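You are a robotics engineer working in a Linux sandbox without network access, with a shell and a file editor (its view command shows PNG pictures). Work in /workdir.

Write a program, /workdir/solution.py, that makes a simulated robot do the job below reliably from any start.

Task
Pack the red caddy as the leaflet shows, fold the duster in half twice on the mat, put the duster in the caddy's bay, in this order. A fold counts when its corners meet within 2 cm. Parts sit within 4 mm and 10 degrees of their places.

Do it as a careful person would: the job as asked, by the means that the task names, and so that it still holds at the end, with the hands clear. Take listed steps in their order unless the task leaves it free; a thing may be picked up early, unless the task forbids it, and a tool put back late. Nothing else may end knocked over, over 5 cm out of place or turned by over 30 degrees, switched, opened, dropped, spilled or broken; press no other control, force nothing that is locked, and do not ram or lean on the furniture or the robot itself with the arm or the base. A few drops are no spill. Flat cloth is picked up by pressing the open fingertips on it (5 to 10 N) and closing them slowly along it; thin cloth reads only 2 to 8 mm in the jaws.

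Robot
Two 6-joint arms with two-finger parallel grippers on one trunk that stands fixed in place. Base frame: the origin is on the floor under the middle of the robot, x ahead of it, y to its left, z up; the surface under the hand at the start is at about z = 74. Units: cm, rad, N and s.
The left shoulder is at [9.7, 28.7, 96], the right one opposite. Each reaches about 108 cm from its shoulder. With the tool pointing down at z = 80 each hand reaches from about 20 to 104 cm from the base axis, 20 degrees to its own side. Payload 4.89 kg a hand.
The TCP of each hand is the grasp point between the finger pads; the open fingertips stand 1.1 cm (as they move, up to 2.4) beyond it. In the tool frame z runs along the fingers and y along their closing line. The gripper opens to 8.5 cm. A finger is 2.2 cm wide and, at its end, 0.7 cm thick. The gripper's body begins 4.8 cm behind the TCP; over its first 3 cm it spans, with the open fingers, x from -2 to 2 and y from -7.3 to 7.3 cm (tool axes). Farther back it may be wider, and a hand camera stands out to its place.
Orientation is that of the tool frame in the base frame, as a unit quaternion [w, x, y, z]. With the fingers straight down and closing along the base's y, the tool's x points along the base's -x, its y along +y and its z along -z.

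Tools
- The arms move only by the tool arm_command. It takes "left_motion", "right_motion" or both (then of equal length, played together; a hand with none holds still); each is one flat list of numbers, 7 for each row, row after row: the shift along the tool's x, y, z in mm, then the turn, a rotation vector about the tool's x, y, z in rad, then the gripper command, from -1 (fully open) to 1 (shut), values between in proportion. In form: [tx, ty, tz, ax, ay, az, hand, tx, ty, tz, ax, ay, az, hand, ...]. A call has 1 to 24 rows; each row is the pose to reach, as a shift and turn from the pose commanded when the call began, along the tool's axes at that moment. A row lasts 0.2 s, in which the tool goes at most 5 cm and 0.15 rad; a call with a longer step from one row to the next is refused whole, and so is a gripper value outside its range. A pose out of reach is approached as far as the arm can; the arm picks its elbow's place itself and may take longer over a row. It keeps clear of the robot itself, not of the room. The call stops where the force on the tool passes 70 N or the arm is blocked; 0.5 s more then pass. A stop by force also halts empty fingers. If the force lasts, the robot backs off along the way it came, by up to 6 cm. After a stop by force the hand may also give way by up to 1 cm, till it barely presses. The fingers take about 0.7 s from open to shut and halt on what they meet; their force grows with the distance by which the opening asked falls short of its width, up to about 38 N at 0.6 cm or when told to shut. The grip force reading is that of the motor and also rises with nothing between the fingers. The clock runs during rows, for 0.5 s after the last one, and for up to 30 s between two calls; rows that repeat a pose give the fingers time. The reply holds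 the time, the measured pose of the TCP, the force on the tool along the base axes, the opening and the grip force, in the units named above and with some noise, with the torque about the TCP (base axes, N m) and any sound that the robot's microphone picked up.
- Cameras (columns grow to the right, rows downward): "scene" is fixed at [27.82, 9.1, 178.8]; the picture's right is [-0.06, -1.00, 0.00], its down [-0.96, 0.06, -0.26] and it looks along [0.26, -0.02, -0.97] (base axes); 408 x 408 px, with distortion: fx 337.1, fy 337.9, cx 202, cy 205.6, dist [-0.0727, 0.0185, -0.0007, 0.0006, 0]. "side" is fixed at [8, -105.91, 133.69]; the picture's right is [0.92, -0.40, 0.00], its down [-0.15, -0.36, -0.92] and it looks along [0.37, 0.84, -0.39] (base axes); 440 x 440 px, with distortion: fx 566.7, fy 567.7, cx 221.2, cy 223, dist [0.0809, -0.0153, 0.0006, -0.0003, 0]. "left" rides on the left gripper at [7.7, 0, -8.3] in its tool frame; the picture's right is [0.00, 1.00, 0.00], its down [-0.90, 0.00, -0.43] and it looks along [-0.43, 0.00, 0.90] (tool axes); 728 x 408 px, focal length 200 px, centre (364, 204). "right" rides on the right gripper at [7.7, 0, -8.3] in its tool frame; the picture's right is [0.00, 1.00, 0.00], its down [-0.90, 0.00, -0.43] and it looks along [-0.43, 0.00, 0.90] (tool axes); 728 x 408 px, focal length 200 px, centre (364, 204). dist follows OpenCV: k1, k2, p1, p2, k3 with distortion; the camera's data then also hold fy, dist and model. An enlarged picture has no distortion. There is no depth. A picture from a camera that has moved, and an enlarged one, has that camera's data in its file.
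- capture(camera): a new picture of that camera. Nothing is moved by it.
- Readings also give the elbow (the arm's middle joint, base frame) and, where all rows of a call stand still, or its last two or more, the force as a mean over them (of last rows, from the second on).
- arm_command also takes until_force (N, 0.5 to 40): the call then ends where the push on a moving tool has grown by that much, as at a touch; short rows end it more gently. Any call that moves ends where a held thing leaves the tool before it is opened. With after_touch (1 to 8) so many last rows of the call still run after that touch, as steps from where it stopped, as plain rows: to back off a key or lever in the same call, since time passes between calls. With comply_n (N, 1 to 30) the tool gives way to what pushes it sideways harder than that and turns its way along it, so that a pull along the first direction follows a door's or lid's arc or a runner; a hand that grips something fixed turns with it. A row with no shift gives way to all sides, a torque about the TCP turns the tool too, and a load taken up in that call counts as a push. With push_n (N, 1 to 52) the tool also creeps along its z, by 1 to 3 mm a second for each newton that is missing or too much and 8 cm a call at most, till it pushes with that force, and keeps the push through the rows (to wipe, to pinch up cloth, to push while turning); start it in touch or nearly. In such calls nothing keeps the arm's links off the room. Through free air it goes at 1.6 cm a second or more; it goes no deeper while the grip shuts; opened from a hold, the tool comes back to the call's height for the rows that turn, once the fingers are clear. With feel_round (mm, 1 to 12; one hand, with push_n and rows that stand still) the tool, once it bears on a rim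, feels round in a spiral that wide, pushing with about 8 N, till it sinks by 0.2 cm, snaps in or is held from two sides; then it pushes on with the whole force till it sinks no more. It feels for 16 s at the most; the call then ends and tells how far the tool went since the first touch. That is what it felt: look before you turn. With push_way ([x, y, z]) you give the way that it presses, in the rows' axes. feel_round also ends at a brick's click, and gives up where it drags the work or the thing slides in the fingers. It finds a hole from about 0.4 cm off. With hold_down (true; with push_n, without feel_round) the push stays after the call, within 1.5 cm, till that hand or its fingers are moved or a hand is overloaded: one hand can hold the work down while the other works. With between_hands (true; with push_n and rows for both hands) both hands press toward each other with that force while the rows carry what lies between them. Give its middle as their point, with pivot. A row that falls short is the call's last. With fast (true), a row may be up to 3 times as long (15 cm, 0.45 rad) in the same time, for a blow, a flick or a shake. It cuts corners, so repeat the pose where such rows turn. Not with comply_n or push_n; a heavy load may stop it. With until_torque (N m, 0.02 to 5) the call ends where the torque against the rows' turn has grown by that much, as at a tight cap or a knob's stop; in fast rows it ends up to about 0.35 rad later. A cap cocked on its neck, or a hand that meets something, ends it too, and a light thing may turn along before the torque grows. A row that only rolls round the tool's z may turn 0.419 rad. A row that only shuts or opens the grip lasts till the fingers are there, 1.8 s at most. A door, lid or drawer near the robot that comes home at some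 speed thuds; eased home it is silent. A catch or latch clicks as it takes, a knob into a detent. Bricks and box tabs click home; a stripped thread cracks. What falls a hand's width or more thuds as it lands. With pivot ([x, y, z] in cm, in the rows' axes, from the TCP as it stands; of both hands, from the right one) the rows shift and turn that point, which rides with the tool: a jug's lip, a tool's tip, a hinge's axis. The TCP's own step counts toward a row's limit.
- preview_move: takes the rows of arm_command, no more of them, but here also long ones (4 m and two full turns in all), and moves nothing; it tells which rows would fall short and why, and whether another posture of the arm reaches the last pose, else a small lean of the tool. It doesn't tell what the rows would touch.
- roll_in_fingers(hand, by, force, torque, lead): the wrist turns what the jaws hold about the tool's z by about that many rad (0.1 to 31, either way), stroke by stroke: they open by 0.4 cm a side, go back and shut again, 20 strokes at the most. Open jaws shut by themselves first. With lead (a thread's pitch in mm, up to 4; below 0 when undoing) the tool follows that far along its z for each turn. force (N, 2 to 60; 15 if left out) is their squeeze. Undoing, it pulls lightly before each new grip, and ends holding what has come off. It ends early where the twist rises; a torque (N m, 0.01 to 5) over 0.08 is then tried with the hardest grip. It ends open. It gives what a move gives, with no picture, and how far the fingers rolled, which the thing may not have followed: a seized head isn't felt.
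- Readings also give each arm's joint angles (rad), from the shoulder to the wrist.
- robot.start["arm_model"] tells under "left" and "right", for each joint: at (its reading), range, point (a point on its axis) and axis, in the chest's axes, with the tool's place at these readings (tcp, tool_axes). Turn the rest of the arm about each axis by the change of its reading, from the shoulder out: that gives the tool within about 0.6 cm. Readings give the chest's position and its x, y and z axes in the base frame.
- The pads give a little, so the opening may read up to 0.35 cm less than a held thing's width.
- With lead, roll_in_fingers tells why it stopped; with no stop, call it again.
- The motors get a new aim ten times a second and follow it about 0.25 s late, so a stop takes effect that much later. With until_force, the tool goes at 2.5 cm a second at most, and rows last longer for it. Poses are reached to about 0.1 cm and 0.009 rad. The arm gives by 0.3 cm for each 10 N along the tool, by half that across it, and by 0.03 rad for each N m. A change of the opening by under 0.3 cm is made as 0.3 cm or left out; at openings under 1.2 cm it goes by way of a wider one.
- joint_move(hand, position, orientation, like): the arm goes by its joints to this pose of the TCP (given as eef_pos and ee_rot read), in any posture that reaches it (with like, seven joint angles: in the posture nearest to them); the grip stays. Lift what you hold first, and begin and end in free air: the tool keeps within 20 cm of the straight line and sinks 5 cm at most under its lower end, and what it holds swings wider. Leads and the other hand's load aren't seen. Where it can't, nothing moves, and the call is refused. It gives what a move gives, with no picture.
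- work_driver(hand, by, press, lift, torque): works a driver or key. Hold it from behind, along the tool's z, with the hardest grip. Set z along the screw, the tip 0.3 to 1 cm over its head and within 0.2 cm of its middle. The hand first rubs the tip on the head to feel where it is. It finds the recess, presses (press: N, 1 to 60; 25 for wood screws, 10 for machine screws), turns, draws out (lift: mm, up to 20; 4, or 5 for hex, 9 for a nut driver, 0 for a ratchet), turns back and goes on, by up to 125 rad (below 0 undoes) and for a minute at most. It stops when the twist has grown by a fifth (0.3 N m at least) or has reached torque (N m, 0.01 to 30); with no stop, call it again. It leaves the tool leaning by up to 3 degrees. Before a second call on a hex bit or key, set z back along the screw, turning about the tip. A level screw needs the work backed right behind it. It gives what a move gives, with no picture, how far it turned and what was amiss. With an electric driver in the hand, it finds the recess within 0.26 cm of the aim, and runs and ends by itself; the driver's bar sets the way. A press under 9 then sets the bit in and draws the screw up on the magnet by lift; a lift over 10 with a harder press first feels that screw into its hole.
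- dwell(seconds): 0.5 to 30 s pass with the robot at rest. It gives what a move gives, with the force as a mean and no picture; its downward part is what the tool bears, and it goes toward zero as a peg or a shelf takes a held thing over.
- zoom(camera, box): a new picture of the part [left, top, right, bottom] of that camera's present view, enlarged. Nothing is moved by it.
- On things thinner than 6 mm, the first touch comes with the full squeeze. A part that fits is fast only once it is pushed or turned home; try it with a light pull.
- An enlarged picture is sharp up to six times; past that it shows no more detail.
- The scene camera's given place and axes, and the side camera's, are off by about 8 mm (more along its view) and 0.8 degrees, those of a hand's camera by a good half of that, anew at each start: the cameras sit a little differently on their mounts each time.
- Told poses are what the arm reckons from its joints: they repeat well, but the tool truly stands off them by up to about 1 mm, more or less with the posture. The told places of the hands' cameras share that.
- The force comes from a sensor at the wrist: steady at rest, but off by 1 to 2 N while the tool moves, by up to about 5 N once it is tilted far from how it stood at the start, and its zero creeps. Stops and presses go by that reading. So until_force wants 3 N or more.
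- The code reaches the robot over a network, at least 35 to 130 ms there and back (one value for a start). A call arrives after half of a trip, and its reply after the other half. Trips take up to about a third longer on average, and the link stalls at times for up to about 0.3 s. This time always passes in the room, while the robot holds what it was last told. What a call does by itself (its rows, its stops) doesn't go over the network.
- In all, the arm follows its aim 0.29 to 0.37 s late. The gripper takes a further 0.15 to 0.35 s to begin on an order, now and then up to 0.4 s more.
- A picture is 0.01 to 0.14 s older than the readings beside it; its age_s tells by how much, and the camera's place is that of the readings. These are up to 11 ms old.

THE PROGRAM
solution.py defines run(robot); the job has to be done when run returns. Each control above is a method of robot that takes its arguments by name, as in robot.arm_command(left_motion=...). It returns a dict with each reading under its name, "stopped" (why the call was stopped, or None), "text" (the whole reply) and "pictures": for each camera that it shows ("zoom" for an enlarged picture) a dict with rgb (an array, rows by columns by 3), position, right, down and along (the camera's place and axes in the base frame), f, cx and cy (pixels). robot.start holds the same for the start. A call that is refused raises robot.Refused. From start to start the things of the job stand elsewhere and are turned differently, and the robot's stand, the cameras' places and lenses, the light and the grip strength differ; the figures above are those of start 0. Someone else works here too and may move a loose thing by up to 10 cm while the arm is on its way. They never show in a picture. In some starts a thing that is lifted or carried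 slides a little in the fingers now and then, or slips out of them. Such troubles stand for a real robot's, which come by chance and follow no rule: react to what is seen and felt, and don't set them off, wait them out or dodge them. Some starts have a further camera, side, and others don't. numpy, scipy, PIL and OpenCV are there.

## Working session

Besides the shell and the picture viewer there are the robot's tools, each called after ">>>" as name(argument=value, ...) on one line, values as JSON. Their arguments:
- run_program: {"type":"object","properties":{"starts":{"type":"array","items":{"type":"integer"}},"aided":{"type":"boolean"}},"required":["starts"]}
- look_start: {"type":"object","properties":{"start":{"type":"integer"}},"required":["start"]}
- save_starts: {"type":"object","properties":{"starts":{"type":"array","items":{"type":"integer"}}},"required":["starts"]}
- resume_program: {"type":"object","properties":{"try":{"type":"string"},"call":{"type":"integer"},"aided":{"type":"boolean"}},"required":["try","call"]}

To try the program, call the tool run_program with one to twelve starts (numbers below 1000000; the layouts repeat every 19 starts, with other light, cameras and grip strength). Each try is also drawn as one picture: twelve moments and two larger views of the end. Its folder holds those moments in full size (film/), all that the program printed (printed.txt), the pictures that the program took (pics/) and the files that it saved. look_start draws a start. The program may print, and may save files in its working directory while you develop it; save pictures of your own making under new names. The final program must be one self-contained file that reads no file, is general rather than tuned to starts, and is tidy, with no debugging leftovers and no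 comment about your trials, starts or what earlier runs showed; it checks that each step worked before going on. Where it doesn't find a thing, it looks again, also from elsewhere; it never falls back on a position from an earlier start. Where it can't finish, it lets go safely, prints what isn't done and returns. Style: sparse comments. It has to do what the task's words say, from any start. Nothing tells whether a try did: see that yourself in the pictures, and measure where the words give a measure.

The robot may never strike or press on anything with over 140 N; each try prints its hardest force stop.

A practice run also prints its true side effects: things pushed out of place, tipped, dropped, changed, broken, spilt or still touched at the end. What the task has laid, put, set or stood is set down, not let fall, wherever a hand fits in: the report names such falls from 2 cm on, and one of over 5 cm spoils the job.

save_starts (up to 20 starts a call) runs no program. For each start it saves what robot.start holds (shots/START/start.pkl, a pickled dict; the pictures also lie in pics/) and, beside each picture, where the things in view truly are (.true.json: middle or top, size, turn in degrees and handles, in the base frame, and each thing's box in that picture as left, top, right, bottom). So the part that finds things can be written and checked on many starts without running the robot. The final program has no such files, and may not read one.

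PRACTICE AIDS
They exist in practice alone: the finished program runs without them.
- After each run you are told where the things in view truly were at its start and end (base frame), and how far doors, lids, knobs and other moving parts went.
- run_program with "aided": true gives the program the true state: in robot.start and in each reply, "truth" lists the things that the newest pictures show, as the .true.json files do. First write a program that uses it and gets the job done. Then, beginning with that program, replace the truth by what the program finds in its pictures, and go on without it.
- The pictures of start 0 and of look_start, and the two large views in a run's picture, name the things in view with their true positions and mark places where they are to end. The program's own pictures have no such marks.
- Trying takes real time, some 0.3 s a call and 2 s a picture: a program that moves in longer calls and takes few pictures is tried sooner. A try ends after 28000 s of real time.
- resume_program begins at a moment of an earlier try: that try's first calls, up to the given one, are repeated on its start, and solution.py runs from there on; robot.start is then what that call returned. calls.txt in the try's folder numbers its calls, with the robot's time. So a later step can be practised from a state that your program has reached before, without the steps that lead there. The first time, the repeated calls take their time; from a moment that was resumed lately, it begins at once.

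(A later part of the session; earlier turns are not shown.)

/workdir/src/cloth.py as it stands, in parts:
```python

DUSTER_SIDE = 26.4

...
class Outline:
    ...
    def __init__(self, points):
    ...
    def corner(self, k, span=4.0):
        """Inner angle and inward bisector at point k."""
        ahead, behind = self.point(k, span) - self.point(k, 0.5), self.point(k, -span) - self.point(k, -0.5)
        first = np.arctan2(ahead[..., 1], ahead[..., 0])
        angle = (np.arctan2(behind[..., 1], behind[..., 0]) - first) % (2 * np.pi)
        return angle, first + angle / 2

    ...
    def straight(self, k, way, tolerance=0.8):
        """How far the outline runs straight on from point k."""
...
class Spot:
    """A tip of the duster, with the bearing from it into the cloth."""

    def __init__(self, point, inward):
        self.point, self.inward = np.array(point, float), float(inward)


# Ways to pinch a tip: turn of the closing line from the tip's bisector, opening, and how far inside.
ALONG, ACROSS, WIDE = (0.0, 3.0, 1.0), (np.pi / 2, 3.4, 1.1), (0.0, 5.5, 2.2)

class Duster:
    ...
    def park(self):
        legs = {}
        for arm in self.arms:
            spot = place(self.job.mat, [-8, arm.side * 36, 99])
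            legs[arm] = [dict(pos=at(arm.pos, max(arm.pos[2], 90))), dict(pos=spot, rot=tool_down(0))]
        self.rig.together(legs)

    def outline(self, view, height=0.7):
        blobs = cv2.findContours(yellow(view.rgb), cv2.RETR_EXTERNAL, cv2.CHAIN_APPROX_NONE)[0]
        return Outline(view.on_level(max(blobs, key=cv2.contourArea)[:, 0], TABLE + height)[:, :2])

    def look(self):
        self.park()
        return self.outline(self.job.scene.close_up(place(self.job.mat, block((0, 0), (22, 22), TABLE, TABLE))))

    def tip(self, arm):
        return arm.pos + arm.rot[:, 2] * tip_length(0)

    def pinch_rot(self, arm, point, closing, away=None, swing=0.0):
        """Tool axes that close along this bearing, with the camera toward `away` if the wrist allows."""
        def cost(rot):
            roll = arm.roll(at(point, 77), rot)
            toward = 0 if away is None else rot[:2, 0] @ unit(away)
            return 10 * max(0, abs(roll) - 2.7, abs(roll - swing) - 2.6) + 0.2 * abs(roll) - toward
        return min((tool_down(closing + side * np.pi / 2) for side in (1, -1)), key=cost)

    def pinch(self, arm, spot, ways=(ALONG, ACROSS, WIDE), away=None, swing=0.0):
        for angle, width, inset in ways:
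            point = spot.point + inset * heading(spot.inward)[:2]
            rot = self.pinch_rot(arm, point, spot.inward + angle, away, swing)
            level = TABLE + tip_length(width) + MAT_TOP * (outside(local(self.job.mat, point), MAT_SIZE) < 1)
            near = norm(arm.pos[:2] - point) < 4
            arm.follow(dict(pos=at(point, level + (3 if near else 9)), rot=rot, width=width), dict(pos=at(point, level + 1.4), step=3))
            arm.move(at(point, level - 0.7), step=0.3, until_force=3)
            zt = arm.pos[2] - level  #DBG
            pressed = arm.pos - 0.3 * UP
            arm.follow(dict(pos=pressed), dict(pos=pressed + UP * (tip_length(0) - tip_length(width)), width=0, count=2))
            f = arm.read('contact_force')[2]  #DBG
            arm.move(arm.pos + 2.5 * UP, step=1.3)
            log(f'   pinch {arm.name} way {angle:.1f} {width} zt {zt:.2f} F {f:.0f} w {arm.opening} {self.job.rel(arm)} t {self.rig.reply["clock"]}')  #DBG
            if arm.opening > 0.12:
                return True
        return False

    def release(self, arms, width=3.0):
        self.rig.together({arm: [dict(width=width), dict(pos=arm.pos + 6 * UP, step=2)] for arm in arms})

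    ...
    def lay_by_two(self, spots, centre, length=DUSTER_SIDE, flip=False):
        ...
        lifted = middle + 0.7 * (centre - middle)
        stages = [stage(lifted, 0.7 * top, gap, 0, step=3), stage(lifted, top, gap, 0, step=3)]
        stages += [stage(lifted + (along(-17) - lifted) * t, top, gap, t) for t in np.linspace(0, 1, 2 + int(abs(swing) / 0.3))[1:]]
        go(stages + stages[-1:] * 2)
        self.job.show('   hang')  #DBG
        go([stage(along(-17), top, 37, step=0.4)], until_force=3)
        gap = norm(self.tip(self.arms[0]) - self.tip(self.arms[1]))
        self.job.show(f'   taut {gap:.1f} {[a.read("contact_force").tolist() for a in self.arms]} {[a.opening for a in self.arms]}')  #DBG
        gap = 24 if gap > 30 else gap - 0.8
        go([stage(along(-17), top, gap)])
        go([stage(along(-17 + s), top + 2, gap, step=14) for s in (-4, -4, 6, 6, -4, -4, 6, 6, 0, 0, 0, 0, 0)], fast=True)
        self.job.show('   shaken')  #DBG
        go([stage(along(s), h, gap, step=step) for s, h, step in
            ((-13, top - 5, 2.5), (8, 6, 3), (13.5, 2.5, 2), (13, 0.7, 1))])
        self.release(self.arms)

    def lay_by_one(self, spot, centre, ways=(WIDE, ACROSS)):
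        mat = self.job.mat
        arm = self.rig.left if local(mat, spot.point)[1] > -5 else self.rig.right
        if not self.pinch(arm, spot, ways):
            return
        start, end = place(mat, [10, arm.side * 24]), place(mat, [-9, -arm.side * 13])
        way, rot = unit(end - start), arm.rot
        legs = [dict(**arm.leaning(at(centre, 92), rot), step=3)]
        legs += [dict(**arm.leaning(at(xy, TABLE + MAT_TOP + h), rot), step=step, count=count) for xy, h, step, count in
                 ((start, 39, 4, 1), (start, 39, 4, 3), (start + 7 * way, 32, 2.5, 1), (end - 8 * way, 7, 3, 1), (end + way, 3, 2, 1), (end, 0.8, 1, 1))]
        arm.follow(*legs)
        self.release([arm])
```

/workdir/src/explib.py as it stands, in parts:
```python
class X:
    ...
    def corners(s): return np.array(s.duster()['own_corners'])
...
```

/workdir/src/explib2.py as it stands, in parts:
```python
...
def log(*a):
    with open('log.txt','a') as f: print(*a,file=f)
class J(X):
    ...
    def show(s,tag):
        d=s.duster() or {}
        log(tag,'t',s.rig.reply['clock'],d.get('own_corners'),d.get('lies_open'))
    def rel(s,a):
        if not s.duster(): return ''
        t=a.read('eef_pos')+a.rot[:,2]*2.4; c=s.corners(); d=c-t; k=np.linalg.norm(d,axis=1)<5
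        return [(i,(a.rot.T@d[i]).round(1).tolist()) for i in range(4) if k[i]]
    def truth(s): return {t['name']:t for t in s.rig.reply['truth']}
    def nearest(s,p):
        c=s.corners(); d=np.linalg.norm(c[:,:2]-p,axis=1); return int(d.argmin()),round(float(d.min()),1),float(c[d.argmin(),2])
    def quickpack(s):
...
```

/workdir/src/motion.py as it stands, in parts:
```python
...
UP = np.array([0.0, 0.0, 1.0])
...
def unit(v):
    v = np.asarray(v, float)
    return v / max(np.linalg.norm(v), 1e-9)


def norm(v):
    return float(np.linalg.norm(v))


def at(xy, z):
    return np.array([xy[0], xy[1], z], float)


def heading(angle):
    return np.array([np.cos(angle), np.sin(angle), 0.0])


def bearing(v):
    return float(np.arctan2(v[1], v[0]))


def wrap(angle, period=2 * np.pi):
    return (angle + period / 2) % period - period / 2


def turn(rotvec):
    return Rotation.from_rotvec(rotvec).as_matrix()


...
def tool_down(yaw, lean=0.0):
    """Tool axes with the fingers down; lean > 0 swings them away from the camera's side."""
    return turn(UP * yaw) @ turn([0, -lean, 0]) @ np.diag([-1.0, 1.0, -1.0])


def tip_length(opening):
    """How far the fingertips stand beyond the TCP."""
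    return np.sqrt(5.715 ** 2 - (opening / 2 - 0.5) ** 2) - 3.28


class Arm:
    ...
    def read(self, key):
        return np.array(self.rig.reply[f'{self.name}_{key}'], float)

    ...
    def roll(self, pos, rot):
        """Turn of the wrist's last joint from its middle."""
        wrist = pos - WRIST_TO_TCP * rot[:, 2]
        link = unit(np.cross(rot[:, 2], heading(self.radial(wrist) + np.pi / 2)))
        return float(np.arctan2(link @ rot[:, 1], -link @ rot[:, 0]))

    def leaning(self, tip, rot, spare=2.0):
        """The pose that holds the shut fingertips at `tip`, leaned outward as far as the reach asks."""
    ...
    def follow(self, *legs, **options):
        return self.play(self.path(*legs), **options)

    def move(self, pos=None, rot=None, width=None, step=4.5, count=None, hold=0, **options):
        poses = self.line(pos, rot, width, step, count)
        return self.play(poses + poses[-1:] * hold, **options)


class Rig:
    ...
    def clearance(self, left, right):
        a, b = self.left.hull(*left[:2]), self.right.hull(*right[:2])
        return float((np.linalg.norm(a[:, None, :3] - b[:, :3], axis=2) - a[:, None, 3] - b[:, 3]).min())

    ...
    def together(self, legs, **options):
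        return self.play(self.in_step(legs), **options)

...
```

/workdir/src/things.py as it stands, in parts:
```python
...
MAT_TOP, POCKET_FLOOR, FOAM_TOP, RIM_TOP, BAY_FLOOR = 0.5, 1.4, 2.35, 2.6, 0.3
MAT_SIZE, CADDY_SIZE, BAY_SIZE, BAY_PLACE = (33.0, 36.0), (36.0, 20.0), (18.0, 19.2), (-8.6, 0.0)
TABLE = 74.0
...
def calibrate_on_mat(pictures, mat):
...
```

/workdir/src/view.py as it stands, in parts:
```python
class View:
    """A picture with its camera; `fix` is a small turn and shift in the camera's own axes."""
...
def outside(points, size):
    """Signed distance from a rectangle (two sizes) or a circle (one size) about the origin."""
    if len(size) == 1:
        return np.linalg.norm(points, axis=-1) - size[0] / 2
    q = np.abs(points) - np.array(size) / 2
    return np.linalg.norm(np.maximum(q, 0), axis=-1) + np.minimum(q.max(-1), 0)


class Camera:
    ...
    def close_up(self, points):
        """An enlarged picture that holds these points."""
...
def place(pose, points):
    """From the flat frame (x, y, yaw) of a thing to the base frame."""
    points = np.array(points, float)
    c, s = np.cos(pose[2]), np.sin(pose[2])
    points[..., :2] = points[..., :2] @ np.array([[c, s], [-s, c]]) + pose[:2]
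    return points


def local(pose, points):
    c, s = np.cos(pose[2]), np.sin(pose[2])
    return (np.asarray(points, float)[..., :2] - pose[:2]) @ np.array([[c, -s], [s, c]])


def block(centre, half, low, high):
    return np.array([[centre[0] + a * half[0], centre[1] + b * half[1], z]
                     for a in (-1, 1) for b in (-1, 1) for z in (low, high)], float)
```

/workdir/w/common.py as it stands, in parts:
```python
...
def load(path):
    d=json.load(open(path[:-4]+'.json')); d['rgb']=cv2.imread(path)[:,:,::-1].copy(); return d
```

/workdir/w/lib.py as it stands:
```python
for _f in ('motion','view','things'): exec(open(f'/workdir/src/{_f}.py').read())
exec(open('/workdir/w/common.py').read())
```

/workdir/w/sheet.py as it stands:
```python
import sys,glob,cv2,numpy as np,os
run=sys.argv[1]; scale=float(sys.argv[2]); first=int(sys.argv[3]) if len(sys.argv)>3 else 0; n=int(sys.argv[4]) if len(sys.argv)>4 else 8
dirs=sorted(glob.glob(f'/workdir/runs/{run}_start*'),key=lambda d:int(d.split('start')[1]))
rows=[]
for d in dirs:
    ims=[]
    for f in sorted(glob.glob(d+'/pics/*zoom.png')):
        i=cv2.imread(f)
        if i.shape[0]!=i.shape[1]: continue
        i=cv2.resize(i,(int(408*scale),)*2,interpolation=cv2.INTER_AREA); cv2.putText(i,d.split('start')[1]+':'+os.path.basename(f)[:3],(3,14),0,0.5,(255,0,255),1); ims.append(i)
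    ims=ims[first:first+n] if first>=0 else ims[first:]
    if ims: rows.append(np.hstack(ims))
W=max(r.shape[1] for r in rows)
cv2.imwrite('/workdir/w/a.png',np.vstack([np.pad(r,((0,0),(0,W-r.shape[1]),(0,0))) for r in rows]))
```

```bash
cd /workdir && python - <<'EOF'
s=open('src/cloth.py').read()
s=s.replace("DUSTER_SIDE = 26.4","DUSTER_SIDE = 27.0")
s=s.replace('''    def __init__(self, point, inward):
        self.point, self.inward = np.array(point, float), float(inward)
''','''    def __init__(self, point, inward, ways=None):
        self.point, self.inward, self.ways = np.array(point, float), float(inward), ways
''')
s=s.replace('''ALONG, ACROSS, WIDE = (0.0, 3.0, 1.0), (np.pi / 2, 3.4, 1.1), (0.0, 5.5, 2.2)''',
'''ALONG, ACROSS, WIDE = (0.0, 3.2, 1.1), (np.pi / 2, 3.4, 1.1), (0.0, 5.5, 2.2)
INSIDE, RIDGE = (0.0, 5.0, 4.2), (np.pi / 2, 5.5, 1.3)''')
old=s[s.index("    def pinch(self, arm"):s.index("    def release(")]
new='''    def pinch(self, arm, spot, away=None, swing=0.0, lean=0.0, lift=2.5):
        for angle, width, inset in spot.ways or (ALONG, ACROSS, WIDE):
            point = spot.point + inset * heading(spot.inward)[:2]
            rot = self.pinch_rot(arm, point, spot.inward + angle, away, swing)
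            if lean:
                rot = turn(np.cross(UP, at(unit(away), 0)) * lean) @ rot
            level = TABLE + MAT_TOP * (outside(local(self.job.mat, point), MAT_SIZE) < 1)
            base = at(point, level + 1.1 * abs(rot[2, 0])) - rot[:, 2] * tip_length(width)
            near = norm(self.tip(arm)[:2] - point) < 4
            arm.follow(dict(pos=base + UP * (3.5 if near else 9), rot=rot, width=width), dict(pos=base + 1.4 * UP, step=3))
            arm.move(base - 0.7 * UP, step=0.3, until_force=3)
            zt = arm.pos[2] - base[2]  #DBG
            pressed = arm.pos - 0.3 * UP
            arm.follow(dict(pos=pressed), dict(pos=pressed - rot[:, 2] * (tip_length(0) - tip_length(width)), width=0, count=2))
            f = arm.read('contact_force')[2]  #DBG
            arm.move(arm.pos + lift * UP, step=1.3)
            log(f'   pinch {arm.name} way {angle:.1f} {width} {inset} zt {zt:.2f} F {f:.0f} w {arm.opening} {self.job.rel(arm)} t {self.rig.reply["clock"]}')  #DBG
            if arm.opening > 0.125:
                return True
        return False

'''
s=s.replace(old,new)
s=s.replace("gap = 24 if gap > 30 else gap - 0.8","diagonal = gap > 30\n        gap = 32 if diagonal else gap - 0.8")
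s=s.replace('''        self.release(self.arms)

    def lay_by_one(self, spot, centre, ways=(WIDE, ACROSS)):''','''        self.release(self.arms)

    def lay_by_one(self, spot, centre):''')
s=s.replace("if not self.pinch(arm, spot, ways):","spot.ways = WIDE, ACROSS\n        if not self.pinch(arm, spot):")
s=s.replace('''((-13, top - 5, 2.5), (8, 6, 3), (13.5, 2.5, 2), (13, 0.7, 1))])''','''(((-12, 17, 3), (4, 5, 3), (9, 2.5, 2), (8.5, 0.7, 1)) if diagonal else
             ((-13, top - 5, 2.5), (8, 6, 3), (13.5, 2.5, 2), (13, 0.7, 1)))])''')
s+='''
    def lay_doubled(self, arms, goal, way, level, tilt=0.7, swing=0.0):
        """Lifts the held ridge until both halves hang, and draws them out flat behind it; the middle ends at goal."""
        tips = {arm: self.tip(arm)[:2] for arm in arms}
        middle, rots = np.mean(list(tips.values()), axis=0), {arm: arm.rot for arm in arms}
        over = np.cross(UP, at(way, 0))

        def stage(xy, height, share, tilted, step):
            spin = turn(UP * swing * share)
            return {arm: dict(**arm.leaning(at(xy, level + height) + spin @ at(tips[arm] - middle, 0),
                                            turn(over * tilted * tilt) @ spin @ rots[arm], 1.0), step=step) for arm in arms}

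        stages = [stage(middle, 13.5, 0, 0, 1.5), stage(goal - 9 * way, 13.5, 1, 0, 2)]
        self.rig.together({arm: [s[arm] for s in stages + stages[-1:] * 2] for arm in arms})
        self.job.show('   lifted')  #DBG
        stages = [stage(goal + s * way, h, 1, t, 1.5) for s, h, t in ((-6, 10, 0.2), (1, 4, 0.7), (5, 1.5, 1))]
        self.rig.together({arm: [s[arm] for s in stages] for arm in arms})
        self.job.show('   laid')  #DBG
        self.rig.together({arm: [dict(width=2.0), dict(pos=arm.pos - 4 * arm.rot[:, 2], step=1.5),
                                 dict(pos=arm.pos - 4 * arm.rot[:, 2] + 5 * UP)] for arm in arms})

    def halve(self, spots, way, lean=0.0):
        apart = spots[0].point - spots[1].point
        for arm, spot in zip(self.arms, spots):
            if not self.pinch(arm, spot, arm.side * apart, lean=lean, lift=0.8):
                self.release(self.arms)
                return False
        self.lay_doubled(self.arms, self.job.mat[:2], way, TABLE + MAT_TOP)
        return True
'''
open('src/cloth.py','w').write(s)
EOF
cat > src/exp8.py <<'EOF'

def flatten(x,d,areas):
    v=x.scene.close_up(place(x.mat,block((4,12),(24,34),74,76))); x.scene.fix=calibrate_on_mat([v.picture],x.mat)
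    o=d.outline(View(v.picture,x.scene.fix))
    x.show('begin')
    k=int(np.argmin(local(x.mat,o.points)[:,1]+0.0*local(x.mat,o.points)[:,0]))
    d.lay_by_one(Spot(o.point(k),bearing(o.centre-o.point(k))),o.centre)
    last=None
    for r in range(6):
        o=d.look(); x.show(f'round {r} area {o.area:.0f}'); areas.append(round(o.area))
        if o.area>690: return o
        if r==5: return None
        found={}; c=x.corners()
        for k in o.tips():
            i,dist,z=x.nearest(o.point(k)); ang,inw=o.corner(k,3.0)
            stacked=np.sort(np.linalg.norm(c[:,:2]-o.point(k),axis=1))[1]<2.5
            if dist<1.3: found[i]=(abs(np.degrees(ang)-90)/20+(z-74.6)+2*stacked,Spot(o.point(k),inw,(INSIDE,WIDE) if stacked else None),k)
        log('  exposed',{i:round(f[0],1) for i,f in found.items()})
        pairs=[(found[i][0]+found[j][0]+8*((i-j)%2==0)+2*({i,j}==last),i,j) for i in found for j in found if i<j and norm(found[i][1].point-found[j][1].point)>7]
        if pairs:
            _,i,j=min(pairs); last={i,j}; log('  pair',i,j); areas.append(f'{i}{j}')
            d.lay_by_two([found[i][1],found[j][1]],o.centre)
        else:
            if found:
                k=min(found.values(),key=lambda f:f[0])[2]; way=max((1,-1),key=lambda w:o.straight(k,w)); k+=way*int(min(o.straight(k,way),12)/o.STEP)
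            else: k=min(o.tips(3.0),key=lambda k:o.corner(k)[0])
            log('  single',o.point(k)); areas.append('s')
            d.lay_by_one(Spot(o.point(k),o.corner(k,2.5)[1]),o.centre)
def spread(x):
    c=x.corners(); D=np.linalg.norm(c[:,None]-c,axis=2); return np.sort(D[np.triu_indices(4,1)]).round(1).tolist()
def box(o,mat):
    (cx,cy),(w,h),a=cv2.minAreaRect(o.points.astype(np.float32)); a=np.radians(a)
    yaw=mat[2]+wrap(a-mat[2],np.pi/2); pose=np.array([cx,cy,yaw]); p=local(pose,o.points)
    return pose,p
def run(robot):
    x=J(robot); d=Duster(x); areas=[]; var=int(round(x.mat[0]/5+x.mat[1]/5))%2
    x.quickpack(); d.park()
    o=flatten(x,d,areas); print(areas,'var',var)
    if o is None: return
    cam=Camera(x.rig,'right',x.R)
    pose,p=box(o,x.mat); mid=np.abs(p[:,1])<2
    # fold 1: ridge along v
    side=np.abs(p[:,0])<9; u0=(np.median(p[side&(p[:,1]>0),1])+np.median(p[side&(p[:,1]<0),1]))/2
    far=Spot(place(pose,[p[mid,0].max(),u0]),pose[2]+np.pi,(RIDGE,RIDGE)); near=Spot(place(pose,[p[mid,0].min(),u0]),pose[2],(RIDGE,RIDGE))
    if not d.halve([far,near] if x.mat[1]>0 else [near,far],heading(pose[2]+np.pi/2)[:2]): return print('no fold 1')
    o=d.look(); x.show('fold1'); print('fold1',round(o.area),spread(x)[:2])
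    pose,p=box(o,x.mat); side=np.abs(p[:,1])<4; v0=(np.median(p[side&(p[:,0]>0),0])+np.median(p[side&(p[:,0]<0),0]))/2; mid=np.abs(p[:,0]-v0)<2
    way=-heading(pose[2])[:2]
    if var==0:
        l=Spot(place(pose,[v0,p[mid,1].max()]),pose[2]-np.pi/2,((np.pi/2,5.5,2.0),)*2); r=Spot(place(pose,[v0,p[mid,1].min()]),pose[2]+np.pi/2,((np.pi/2,5.5,2.0),)*2)
        if not d.halve([l,r],way,0.35): return print('no fold 2')
    else:
        if not d.pinch(x.R,Spot(place(pose,[v0,0]),pose[2],((0,6.5,0),)*2)): return print('no fold 2')
        d.lay_doubled([x.R],x.mat[:2],way,74.5)
    o=d.look(); x.show('fold2'); print('fold2',round(o.area),spread(x))
    pose,p=box(o,x.mat); mid=np.abs(p[:,1])<2
    if not d.pinch(x.R,Spot(place(pose,[p[mid,0].min(),0]),pose[2],((0,6.5,2.5),)*2)): return print('no carry')
    t=x.truth()["caddy's bay"]; yaw=np.radians(t['yaw']+90)
    d.lay_doubled([x.R],np.array(t['top'][:2]),-heading(yaw)[:2],74.3,0.5,wrap(yaw-pose[2]))
    d.park(); x.show('bay'); print('bay',spread(x))
    x.scene.close_up(block(t['top'],(14,14),74,76))
EOF
cat src/motion.py src/view.py src/things.py src/explib.py src/cloth.py src/explib2.py src/exp8.py > solution.py
cat > w/t3.py <<'EOF'
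exec(open('/workdir/w/lib.py').read())
class Rb: start=pickle.load(open('/workdir/shots/0/start.pkl','rb'))
r=Rig(Rb)
for m in ((55,7),(50,-7),(75,0)):
  for lean in (0,0.2,0.35,0.5):
    f=lambda p,R:(np.array([*p,74.5])-R[:,2]*2.4,R)
    print(m,lean,round(r.clearance(f((m[0],m[1]+4.7),tool_down(-np.pi/2,lean)),f((m[0],m[1]-4.7),tool_down(np.pi/2,lean))),1),
     round(r.clearance(f((m[0]+12,m[1]),tool_down(-np.pi,lean)),f((m[0]-12,m[1]),tool_down(0,lean))),1),
     round(r.clearance(f((m[0]-12,m[1]),tool_down(0,lean)),f((m[0]+12,m[1]),tool_down(np.pi,lean))),1), round(r.left.roll(*f((m[0]+12,m[1]),tool_down(-np.pi,lean))),2), round(r.right.roll(*f((m[0]+12,m[1]),tool_down(-np.pi,lean))),2))
EOF
python w/t3.py
```

```text
(55, 7) 0 0.4 4.9 6.0 2.81 -2.64
(55, 7) 0.2 5.1 15.4 16.2 2.84 -2.68
(55, 7) 0.35 6.0 20.6 20.6 2.87 -2.71
(55, 7) 0.5 6.3 20.9 20.9 2.9 -2.75
(50, -7) 0 0.4 6.2 5.0 2.6 -2.79
(50, -7) 0.2 5.1 16.3 15.5 2.65 -2.82
(50, -7) 0.35 6.0 20.6 20.6 2.69 -2.85
(50, -7) 0.5 6.3 20.9 20.9 2.73 -2.88
(75, 0) 0 0.4 4.9 4.9 2.81 -2.81
(75, 0) 0.2 5.1 14.2 14.2 2.83 -2.83
(75, 0) 0.35 6.0 16.0 16.0 2.86 -2.86
(75, 0) 0.5 6.3 17.7 17.7 2.89 -2.89
```

>>> run_program(starts=[0,2,3,6,7,8,10,11,12,14], aided=true)

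```text
start 0: the program ran to its end; ended at 365 s after 135 calls; force stops 0; side effects: none; picture: runs/015_start0/film.png
truly, at the start (base frame, cm): breakdown caddy middle [56.3, -24.0, 75.3], turned -90.0 degrees; chain lube can middle [66.0, -3.5, 79.4], turned -90.0 degrees; brake fluid bottle middle [66.0, 18.5, 78.4], turned -90.0 degrees; bulb carton middle [66.0, 7.5, 77.3], turned -90.0 degrees; patch tin middle [55.5, 7.5, 75.7], turned -90.0 degrees; fuse carton middle [45.5, -3.5, 75.6], turned -90.0 degrees; tape roll middle [55.5, 18.5, 75.4], turned -90.0 degrees; spark plug carton middle [55.5, -3.5, 75.6], turned -90.0 degrees; box spanner middle [45.5, 12.5, 75.5], turned -90.0 degrees; duster middle [71.2, 39.6, 75.9], its own corners [[62.3, 42.9, 74.5], [66.5, 39.5, 74.1], [67.9, 34.3, 75.4], [75.4, 49.8, 74.1]], 27% lying open; mat top [55.5, 7.5, 74.5], turned -90.0 degrees; caddy's bay top [47.7, -23.9, 74.3], turned -90.0 degrees; rubber mat middle [55.5, 7.5, 74.2], turned -90.0 degrees; leaflet middle [85.9, 1.3, 87.3], turned -90.0 degrees
truly, at the end (base frame, cm): breakdown caddy middle [56.3, -24.0, 75.3], turned -90.0 degrees; chain lube can middle [70.9, -17.9, 80.3], turned -90.0 degrees; brake fluid bottle middle [70.9, -24.0, 79.3], turned -90.0 degrees; bulb carton middle [70.9, -30.3, 78.2], turned -90.0 degrees; patch tin middle [64.8, -18.0, 76.6], turned -96.0 degrees; fuse carton middle [64.8, -24.3, 76.5], turned -90.0 degrees; tape roll middle [64.9, -30.3, 76.3], turned -90.0 degrees; spark plug carton middle [59.3, -19.4, 76.9], turned -90.0 degrees; box spanner middle [59.3, -28.9, 76.9], turned -90.0 degrees; duster middle [48.0, -22.3, 76.1], its own corners [[51.1, -12.8, 77.3],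 [53.5, -28.0, 74.5], [52.5, -30.6, 75.5], [54.9, -15.4, 77.6]], 26% lying open; mat top [55.5, 7.5, 74.5], turned -90.0 degrees; caddy's bay top [47.7, -23.9, 74.3], turned -90.0 degrees; rubber mat middle [55.5, 7.5, 74.2], turned -90.0 degrees
[278, '02', 347, '03', 354, '02', 299, '12', 713] var 1
fold1 381 [1.3, 1.4]
fold2 196 [3.6, 8.3, 8.4, 8.5, 11.8, 13.3]
bay [3.0, 4.6, 13.1, 15.5, 15.6, 17.9]

start 2: the program ran to its end; ended at 280 s after 99 calls; force stops 0; side effects: none; picture: runs/015_start2/film.png
truly, at the start (base frame, cm): breakdown caddy middle [49.9, -32.5, 75.3], turned -91.0 degrees; chain lube can middle [61.0, -13.5, 79.4], turned -90.0 degrees; brake fluid bottle middle [61.0, 8.5, 78.4], turned -90.0 degrees; bulb carton middle [61.0, -2.5, 77.3], turned -90.0 degrees; patch tin middle [50.5, -2.5, 75.7], turned -90.0 degrees; fuse carton middle [40.5, -13.5, 75.6], turned -90.0 degrees; tape roll middle [50.5, 8.5, 75.4], turned -90.0 degrees; spark plug carton middle [50.5, -13.5, 75.6], turned -90.0 degrees; box spanner middle [40.5, 2.5, 75.5], turned -90.0 degrees; duster middle [63.1, 28.6, 75.9], its own corners [[56.5, 35.2, 75.5], [61.1, 28.3, 74.1], [57.8, 23.9, 74.4], [68.7, 35.8, 74.1]], 25% lying open; mat top [50.5, -2.5, 74.5], turned -90.0 degrees; caddy's bay top [41.3, -32.4, 74.3], turned -91.0 degrees; leaflet middle [81.0, -8.5, 87.3], turned -92.0 degrees; rubber mat middle [50.5, -2.5, 74.2], turned -90.0 degrees
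truly, at the end (base frame, cm): breakdown caddy middle [49.9, -32.5, 75.3], turned -91.0 degrees; chain lube can middle [64.5, -26.6, 80.3], turned -91.0 degrees; brake fluid bottle middle [64.4, -32.8, 79.3], turned -91.0 degrees; bulb carton middle [64.3, -39.0, 78.2], turned -91.0 degrees; patch tin middle [58.6, -26.6, 76.6], turned -91.0 degrees; fuse carton middle [58.4, -32.9, 76.5], turned -91.0 degrees; tape roll middle [58.4, -38.9, 76.3], turned -91.0 degrees; spark plug carton middle [52.9, -27.9, 76.5], turned -91.0 degrees; box spanner middle [52.9, -37.5, 76.9], turned -91.0 degrees; duster middle [42.4, -31.4, 75.9], its own corners [[50.0, -36.4, 74.5], [49.0, -31.1, 74.5], [46.0, -36.2, 75.2], [47.6, -36.3, 75.7]], 23% lying open; mat top [50.5, -2.5, 74.5], turned -90.0 degrees; caddy's bay top [41.3, -32.4, 74.3], turned -91.0 degrees; rubber mat middle [50.5, -2.5, 74.2], turned -90.0 degrees
[286, '02', 332, '03', 719] var 0
fold1 361 [1.4, 2.9]
fold2 186 [2.6, 2.6, 2.8, 4.1, 4.6, 5.0]
bay [1.7, 2.7, 4.1, 5.4, 5.5, 6.0]

start 3: the program ran to its end; ended at 295 s after 96 calls; force stops 0; side effects: none; picture: runs/015_start3/film.png
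truly, at the start (base frame, cm): breakdown caddy middle [70.0, -34.3, 75.3], turned -86.0 degrees; chain lube can middle [81.0, -13.5, 79.4], turned -90.0 degrees; brake fluid bottle middle [81.0, 8.5, 78.4], turned -90.0 degrees; bulb carton middle [81.0, -2.5, 77.3], turned -90.0 degrees; patch tin middle [70.5, -2.5, 75.7], turned -90.0 degrees; fuse carton middle [60.5, -13.5, 75.6], turned -90.0 degrees; tape roll middle [70.5, 8.5, 75.4], turned -90.0 degrees; spark plug carton middle [70.5, -13.5, 75.6], turned -90.0 degrees; box spanner middle [60.5, 2.5, 75.5], turned -90.0 degrees; duster middle [78.6, 28.3, 75.8], its own corners [[70.7, 33.3, 76.7], [76.2, 28.5, 74.2], [73.7, 23.4, 74.6], [85.8, 36.0, 74.1]], 27% lying open; mat top [70.5, -2.5, 74.5], turned -90.0 degrees; caddy's bay top [61.4, -34.9, 74.3], turned -86.0 degrees; rubber mat middle [70.5, -2.5, 74.2], turned -90.0 degrees
truly, at the end (base frame, cm): breakdown caddy middle [70.0, -34.3, 75.3], turned -86.0 degrees; chain lube can middle [84.1, -27.1, 80.3], turned -86.0 degrees; brake fluid bottle middle [84.5, -33.3, 79.3], turned -86.0 degrees; bulb carton middle [85.0, -39.4, 78.2], turned -87.0 degrees; patch tin middle [78.1, -27.7, 76.6], turned -86.0 degrees; fuse carton middle [78.6, -34.0, 76.5], turned -86.0 degrees; tape roll middle [79.1, -40.0, 76.3], turned -86.0 degrees; spark plug carton middle [72.7, -29.5, 77.0], turned -86.0 degrees; box spanner middle [73.3, -38.9, 76.9], turned -86.0 degrees; duster middle [61.5, -32.9, 75.7], its own corners [[70.3, -25.6, 76.6], [65.5, -23.4, 77.1], [66.0, -43.5, 75.4], [65.8, -40.8, 75.1]], 29% lying open; mat top [70.5, -2.5, 74.5], turned -90.0 degrees; caddy's bay top [61.4, -34.9, 74.3], turned -86.0 degrees; rubber mat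 middle [70.5, -2.5, 74.2], turned -90.0 degrees
[258, '02', 369, '03', 753] var 0
fold1 390 [2.2, 2.3]
fold2 215 [1.4, 5.6, 6.7, 7.4, 9.7, 11.1]
bay [2.7, 5.3, 15.9, 17.5, 18.4, 20.2]

start 6: the program ran to its end; ended at 183 s after 65 calls; force stops 0; side effects: none; picture: runs/015_start6/film.png
truly, at the start (base frame, cm): breakdown caddy middle [70.2, -39.2, 75.3], turned -92.0 degrees; chain lube can middle [81.0, -18.5, 79.4], turned -90.0 degrees; brake fluid bottle middle [81.0, 3.5, 78.4], turned -90.0 degrees; bulb carton middle [81.0, -7.5, 77.3], turned -90.0 degrees; patch tin middle [70.5, -7.5, 75.7], turned -90.0 degrees; fuse carton middle [60.5, -18.5, 75.6], turned -90.0 degrees; tape roll middle [70.5, 3.5, 75.4], turned -90.0 degrees; spark plug carton middle [70.5, -18.5, 75.6], turned -90.0 degrees; box spanner middle [60.5, -2.5, 75.5], turned -90.0 degrees; duster middle [86.0, 26.5, 75.9], its own corners [[78.4, 31.8, 75.6], [84.0, 25.6, 74.1], [84.3, 19.1, 78.2], [90.0, 36.2, 73.9]], 26% lying open; mat top [70.5, -7.5, 74.5], turned -90.0 degrees; caddy's bay top [61.7, -38.9, 74.3], turned -92.0 degrees; rubber mat middle [70.5, -7.5, 74.2], turned -90.0 degrees
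truly, at the end (base frame, cm): breakdown caddy middle [70.2, -39.2, 75.3], turned -92.0 degrees; chain lube can middle [85.0, -33.5, 80.3], turned -92.0 degrees; brake fluid bottle middle [84.8, -40.1, 79.7], turned -92.0 degrees; bulb carton middle [84.6, -45.9, 78.2], turned -92.0 degrees; patch tin middle [78.9, -33.5, 76.6], turned -92.0 degrees; fuse carton middle [78.7, -39.7, 76.5], turned -92.0 degrees; tape roll middle [78.6, -45.7, 76.3], turned -92.0 degrees; spark plug carton middle [73.3, -34.7, 76.5], turned -92.0 degrees; box spanner middle [73.0, -44.2, 76.4], turned -92.0 degrees; duster middle [70.3, -7.2, 75.2], its own corners [[83.3, -13.9, 74.6], [59.4, -11.1, 74.6], [56.2, -14.1, 74.6], [82.6, -12.8, 74.9]], 47% lying open; mat top [70.5, -7.5, 74.5], turned -90.0 degrees; caddy's bay top [61.7, -38.9, 74.3], turned -92.0 degrees; rubber mat middle [70.5, -7.5, 74.2], turned -90.0 degrees; leaflet middle [101.4, -14.6, 87.3], turned -92.0 degrees
[213, '03', 735] var 1
fold1 60 [1.3, 4.4]
no fold 2

start 7: the program ran to its end; ended at 358 s after 127 calls; force stops 0; side effects: none; picture: runs/015_start7/film.png
truly, at the start (base frame, cm): breakdown caddy middle [61.5, -28.5, 75.3], turned -90.0 degrees; chain lube can middle [71.0, -8.5, 79.4], turned -90.0 degrees; brake fluid bottle middle [71.0, 13.5, 78.4], turned -90.0 degrees; bulb carton middle [71.0, 2.5, 77.3], turned -90.0 degrees; patch tin middle [60.5, 2.5, 75.7], turned -90.0 degrees; fuse carton middle [50.5, -8.5, 75.6], turned -90.0 degrees; tape roll middle [60.5, 13.5, 75.4], turned -90.0 degrees; spark plug carton middle [60.5, -8.5, 75.6], turned -90.0 degrees; box spanner middle [50.5, 7.5, 75.5], turned -90.0 degrees; duster middle [77.4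, 34.6, 76.0], its own corners [[70.3, 40.4, 75.8], [75.2, 34.4, 74.3], [72.9, 29.0, 74.1], [83.1, 41.6, 74.1]], 24% lying open; mat top [60.5, 2.5, 74.5], turned -90.0 degrees; caddy's bay top [52.9, -28.5, 74.3], turned -90.0 degrees; rubber mat middle [60.5, 2.5, 74.2], turned -90.0 degrees
truly, at the end (base frame, cm): breakdown caddy middle [61.5, -28.5, 75.3], turned -90.0 degrees; chain lube can middle [76.0, -22.2, 80.3], turned -89.0 degrees; brake fluid bottle middle [76.1, -28.5, 79.3], turned -90.0 degrees; bulb carton middle [76.1, -34.5, 78.2], turned -90.0 degrees; patch tin middle [70.2, -22.4, 76.6], turned -97.0 degrees; fuse carton middle [70.0, -28.7, 76.5], turned -90.0 degrees; tape roll middle [70.0, -34.7, 76.3], turned -90.0 degrees; spark plug carton middle [64.4, -23.9, 76.5], turned -90.0 degrees; box spanner middle [64.4, -33.4, 76.4], turned -90.0 degrees; duster middle [53.8, -27.5, 76.1], its own corners [[62.1, -17.5, 76.6], [63.6, -24.6, 77.7], [51.8, -37.9, 74.5], [57.2, -30.6, 75.9]], 26% lying open; mat top [60.5, 2.5, 74.5], turned -90.0 degrees; caddy's bay top [52.9, -28.5, 74.3], turned -90.0 degrees; rubber mat middle [60.5, 2.5, 74.2], turned -90.0 degrees
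[301, '03', 232, '23', 232, '03', 671, '12', 760] var 1
fold1 386 [0.4, 2.2]
fold2 211 [3.0, 9.1, 10.1, 10.1, 12.8, 14.6]
bay [7.3, 9.0, 9.2, 14.0, 18.1, 22.9]

start 8: the program ran to its end; ended at 270 s after 98 calls; force stops 0; side effects: none; picture: runs/015_start8/film.png
truly, at the start (base frame, cm): breakdown caddy middle [59.8, -34.3, 75.3], turned -90.0 degrees; chain lube can middle [71.0, -13.5, 79.4], turned -90.0 degrees; brake fluid bottle middle [71.0, 8.5, 78.4], turned -90.0 degrees; bulb carton middle [71.0, -2.5, 77.3], turned -90.0 degrees; patch tin middle [60.5, -2.5, 75.7], turned -90.0 degrees; fuse carton middle [50.5, -13.5, 75.6], turned -90.0 degrees; tape roll middle [60.5, 8.5, 75.4], turned -90.0 degrees; spark plug carton middle [60.5, -13.5, 75.6], turned -90.0 degrees; box spanner middle [50.5, 2.5, 75.5], turned -90.0 degrees; duster middle [70.9, 31.8, 76.0], its own corners [[62.8, 33.5, 76.2], [68.0, 30.8, 74.1], [69.2, 24.9, 74.7], [73.6, 41.0, 73.9]], 24% lying open; mat top [60.5, -2.5, 74.5], turned -90.0 degrees; caddy's bay top [51.2, -34.3, 74.3], turned -90.0 degrees; rubber mat middle [60.5, -2.5, 74.2], turned -90.0 degrees; leaflet middle [90.9, -7.8, 87.3], turned -89.0 degrees
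truly, at the end (base frame, cm): breakdown caddy middle [59.8, -34.3, 75.3], turned -90.0 degrees; chain lube can middle [74.3, -28.1, 80.3], turned -90.0 degrees; brake fluid bottle middle [74.3, -34.4, 79.3], turned -90.0 degrees; bulb carton middle [74.3, -40.6, 78.2], turned -90.0 degrees; patch tin middle [68.3, -28.3, 76.6], turned -90.0 degrees; fuse carton middle [68.3, -34.6, 76.5], turned -90.0 degrees; tape roll middle [68.4, -40.6, 76.3], turned -90.0 degrees; spark plug carton middle [62.8, -29.7, 76.5], turned -90.0 degrees; box spanner middle [62.8, -39.2, 76.9], turned -90.0 degrees; duster middle [60.1, -3.1, 74.8], its own corners [[74.3, -9.1, 74.6], [73.5, -8.9, 74.9], [46.4, -8.8, 75.8], [46.6, -9.4, 74.6]], 49% lying open; mat top [60.5, -2.5, 74.5], turned -90.0 degrees; caddy's bay top [51.2, -34.3, 74.3], turned -90.0 degrees; rubber mat middle [60.5, -2.5, 74.2], turned -90.0 degrees; leaflet middle [90.9, -7.8, 87.3], turned -89.0 degrees
[243, '02', 447, '01', 734] var 0
fold1 258 [0.9, 1.4]
no fold 2

start 10: the program ran to its end; ended at 369 s after 135 calls; force stops 0; side effects: none; picture: runs/015_start10/film.png
truly, at the start (base frame, cm): breakdown caddy middle [65.7, -28.6, 75.3], turned -88.0 degrees; chain lube can middle [76.0, -8.5, 79.4], turned -90.0 degrees; brake fluid bottle middle [76.0, 13.5, 78.4], turned -90.0 degrees; bulb carton middle [76.0, 2.5, 77.3], turned -90.0 degrees; patch tin middle [65.5, 2.5, 75.7], turned -90.0 degrees; fuse carton middle [55.5, -8.5, 75.6], turned -90.0 degrees; tape roll middle [65.5, 13.5, 75.4], turned -90.0 degrees; spark plug carton middle [65.5, -8.5, 75.6], turned -90.0 degrees; box spanner middle [55.5, 7.5, 75.5], turned -90.0 degrees; duster middle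 [80.2, 34.2, 76.0], its own corners [[75.9, 44.9, 74.1], [78.5, 35.0, 74.1], [76.0, 28.8, 74.3], [84.8, 44.1, 74.1]], 29% lying open; mat top [65.5, 2.5, 74.5], turned -90.0 degrees; caddy's bay top [57.1, -28.9, 74.3], turned -88.0 degrees; rubber mat middle [65.5, 2.5, 74.2], turned -90.0 degrees; leaflet middle [95.5, -3.0, 87.3], turned -90.0 degrees
truly, at the end (base frame, cm): breakdown caddy middle [65.7, -28.6, 75.3], turned -88.0 degrees; chain lube can middle [80.0, -21.9, 80.3], turned -80.0 degrees; brake fluid bottle middle [80.2, -28.1, 79.3], turned -88.0 degrees; bulb carton middle [80.4, -34.4, 78.2], turned -88.0 degrees; patch tin middle [74.0, -22.3, 76.6], turned -88.0 degrees; fuse carton middle [74.3, -28.6, 76.5], turned -88.0 degrees; tape roll middle [74.4, -34.6, 76.3], turned -88.0 degrees; spark plug carton middle [68.5, -23.9, 76.5], turned -88.0 degrees; box spanner middle [68.8, -33.4, 76.4], turned -88.0 degrees; duster middle [58.6, -26.8, 76.3], its own corners [[64.2, -31.1, 75.0], [61.4, -34.8, 75.5], [69.5, -23.0, 77.7], [58.1, -16.1, 75.3]], 28% lying open; mat top [65.5, 2.5, 74.5], turned -90.0 degrees; caddy's bay top [57.1, -28.9, 74.3], turned -88.0 degrees; rubber mat middle [65.5, 2.5, 74.2], turned -90.0 degrees
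[353, '02', 352, '01', 562, '12', 734] var 0
fold1 376 [1.5, 2.8]
fold2 223 [3.8, 8.2, 8.3, 9.4, 9.9, 12.9]
bay [4.7, 10.0, 13.5, 14.5, 16.2, 19.0]

start 11: the program ran to its end; ended at 303 s after 100 calls; force stops 0; side effects: none; picture: runs/015_start11/film.png
truly, at the start (base frame, cm): breakdown caddy middle [59.5, -23.7, 75.3], turned -92.0 degrees; chain lube can middle [69.9, -3.6, 79.4], turned -90.0 degrees; brake fluid bottle middle [69.8, 18.4, 78.4], turned -90.0 degrees; bulb carton middle [69.8, 7.4, 77.3], turned -90.0 degrees; patch tin middle [59.3, 7.3, 75.7], turned -90.0 degrees; fuse carton middle [49.4, -3.7, 75.6], turned -90.0 degrees; tape roll middle [59.3, 18.3, 75.4], turned -90.0 degrees; spark plug carton middle [59.4, -3.7, 75.6], turned -90.0 degrees; box spanner middle [49.3, 12.3, 75.5], turned -90.0 degrees; duster middle [75.3, 39.5, 76.0], its own corners [[68.7, 46.4, 75.6], [72.9, 40.0, 74.1], [71.0, 34.6, 74.4], [81.7, 48.0, 74.1]], 28% lying open; mat top [59.3, 7.3, 74.5], turned -90.0 degrees; caddy's bay top [50.9, -23.4, 74.3], turned -92.0 degrees; rubber mat middle [59.3, 7.3, 74.2], turned -90.0 degrees; leaflet middle [89.5, 0.8, 87.3], turned -90.0 degrees
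truly, at the end (base frame, cm): breakdown caddy middle [59.5, -23.7, 75.3], turned -92.0 degrees; chain lube can middle [74.3, -18.0, 80.3], turned -92.0 degrees; brake fluid bottle middle [74.7, -24.3, 77.8], turned -92.0 degrees; bulb carton middle [73.9, -30.4, 78.2], turned -92.0 degrees; patch tin middle [68.2, -18.0, 76.6], turned -92.0 degrees; fuse carton middle [68.0, -24.3, 77.0], turned -92.0 degrees; tape roll middle [68.0, -30.2, 76.3], turned -88.0 degrees; spark plug carton middle [62.6, -19.2, 76.5], turned -92.0 degrees; box spanner middle [62.3, -28.7, 76.9], turned -92.0 degrees; duster middle [52.4, -17.1, 75.8], its own corners [[53.1, -2.1, 74.9], [57.7, -24.6, 74.5], [47.1, -31.0, 74.9], [63.9, -13.1, 76.4]], 39% lying open; mat top [59.3, 7.3, 74.5], turned -90.0 degrees; caddy's bay top [50.9, -23.4, 74.3], turned -92.0 degrees; rubber mat middle [59.3, 7.3, 74.2], turned -90.0 degrees
[274, '02', 310, '12', 743] var 1
fold1 386 [1.9, 2.5]
fold2 186 [3.3, 9.3, 9.7, 11.4, 11.9, 14.3]
bay [12.4, 13.2, 15.5, 23.0, 24.6, 29.5]

start 12: the program ran to its end; ended at 315 s after 103 calls; force stops 0; side effects: none; picture: runs/015_start12/film.png
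truly, at the start (base frame, cm): breakdown caddy middle [61.5, -28.5, 75.3], turned -90.0 degrees; chain lube can middle [71.0, -8.5, 79.4], turned -90.0 degrees; brake fluid bottle middle [71.0, 13.5, 78.4], turned -90.0 degrees; bulb carton middle [71.0, 2.5, 77.3], turned -90.0 degrees; patch tin middle [60.5, 2.5, 75.7], turned -90.0 degrees; fuse carton middle [50.5, -8.5, 75.6], turned -90.0 degrees; tape roll middle [60.5, 13.5, 75.4], turned -90.0 degrees; spark plug carton middle [60.5, -8.5, 75.6], turned -90.0 degrees; box spanner middle [50.5, 7.5, 75.5], turned -90.0 degrees; duster middle [68.4, 32.7, 76.0], its own corners [[61.1, 38.5, 76.4], [66.5, 33.4, 74.1], [64.0, 27.6, 74.1], [74.8, 40.3, 74.1]], 25% lying open; mat top [60.5, 2.5, 74.5], turned -90.0 degrees; caddy's bay top [52.9, -28.5, 74.3], turned -90.0 degrees; rubber mat middle [60.5, 2.5, 74.2], turned -90.0 degrees
truly, at the end (base frame, cm): breakdown caddy middle [61.5, -28.5, 75.3], turned -90.0 degrees; chain lube can middle [79.4, -22.3, 78.4], turned -88.0 degrees; brake fluid bottle middle [76.1, -28.6, 79.3], turned -90.0 degrees; bulb carton middle [76.0, -34.9, 78.2], turned -90.0 degrees; patch tin middle [70.0, -22.5, 76.6], turned -90.0 degrees; fuse carton middle [70.0, -28.8, 77.0], turned -90.0 degrees; tape roll middle [70.0, -34.7, 76.3], turned -76.0 degrees; spark plug carton middle [64.4, -23.9, 76.9], turned -90.0 degrees; box spanner middle [64.4, -33.4, 76.4], turned -90.0 degrees; duster middle [55.8, -22.8, 76.3], its own corners [[70.3, -19.5, 76.5], [55.2, -9.7, 74.6], [56.0, -35.0, 75.1], [50.8, -35.2, 74.5]], 42% lying open; mat top [60.5, 2.5, 74.5], turned -90.0 degrees; caddy's bay top [52.9, -28.5, 74.3], turned -90.0 degrees; rubber mat middle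 [60.5, 2.5, 74.2], turned -90.0 degrees
[263, '02', 330, '03', 695] var 1
fold1 328 [2.1, 2.5]
fold2 197 [3.8, 9.4, 9.6, 9.9, 11.8, 15.3]
bay [5.2, 18.1, 21.1, 25.1, 25.3, 25.9]

start 14: the program ran to its end; ended at 305 s after 105 calls; force stops 0; side effects: none; picture: runs/015_start14/film.png
truly, at the start (base frame, cm): breakdown caddy middle [66.5, -23.5, 75.3], turned -90.0 degrees; chain lube can middle [74.3, -4.5, 79.4], turned -92.0 degrees; brake fluid bottle middle [75.2, 17.5, 78.4], turned -92.0 degrees; bulb carton middle [74.8, 6.5, 77.3], turned -92.0 degrees; patch tin middle [64.3, 6.9, 75.7], turned -92.0 degrees; fuse carton middle [53.8, -3.6, 75.6], turned -92.0 degrees; tape roll middle [64.8, 17.9, 75.4], turned -92.0 degrees; spark plug carton middle [63.8, -4.1, 75.6], turned -92.0 degrees; box spanner middle [54.5, 12.3, 75.5], turned -92.0 degrees; duster middle [82.8, 41.7, 75.8], its own corners [[74.4, 44.3, 74.8], [80.2, 41.4, 74.1], [80.6, 36.0, 75.6], [85.3, 52.6, 72.8]], 28% lying open; mat top [64.3, 6.9, 74.5], turned -92.0 degrees; caddy's bay top [57.9, -23.5, 74.3], turned -90.0 degrees; rubber mat middle [64.3, 6.9, 74.2], turned -92.0 degrees; leaflet middle [95.6, 2.2, 87.3], turned -90.0 degrees
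truly, at the end (base frame, cm): breakdown caddy middle [66.5, -23.5, 75.3], turned -90.0 degrees; chain lube can middle [81.0, -17.3, 80.3], turned -91.0 degrees; brake fluid bottle middle [81.1, -23.4, 79.3], turned -90.0 degrees; bulb carton middle [81.1, -29.6, 78.2], turned -90.0 degrees; patch tin middle [75.0, -17.4, 76.6], turned -91.0 degrees; fuse carton middle [75.1, -23.7, 76.5], turned -90.0 degrees; tape roll middle [75.0, -29.7, 76.3], turned -100.0 degrees; spark plug carton middle [69.4, -18.8, 76.5], turned -90.0 degrees; box spanner middle [69.5, -28.4, 76.4], turned -90.0 degrees; duster middle [56.4, -23.6, 75.3], its own corners [[64.4, -28.4, 74.5], [58.3, -29.2, 75.2], [60.8, -29.2, 74.6], [64.3, -29.9, 74.5]], 26% lying open; mat top [64.3, 6.9, 74.5], turned -92.0 degrees; caddy's bay top [57.9, -23.5, 74.3], turned -90.0 degrees; rubber mat middle [64.3, 6.9, 74.2], turned -92.0 degrees
[319, '02', 322, '01', 727] var 0
fold1 386 [0.7, 1.7]
fold2 198 [1.3, 1.7, 2.9, 3.0, 3.2, 3.3]
bay [1.5, 2.6, 3.6, 3.7, 6.1, 6.2]
```

```bash
cd /workdir; python w/sheet.py 015 0.5 1 10
```

```text
(no output)
```

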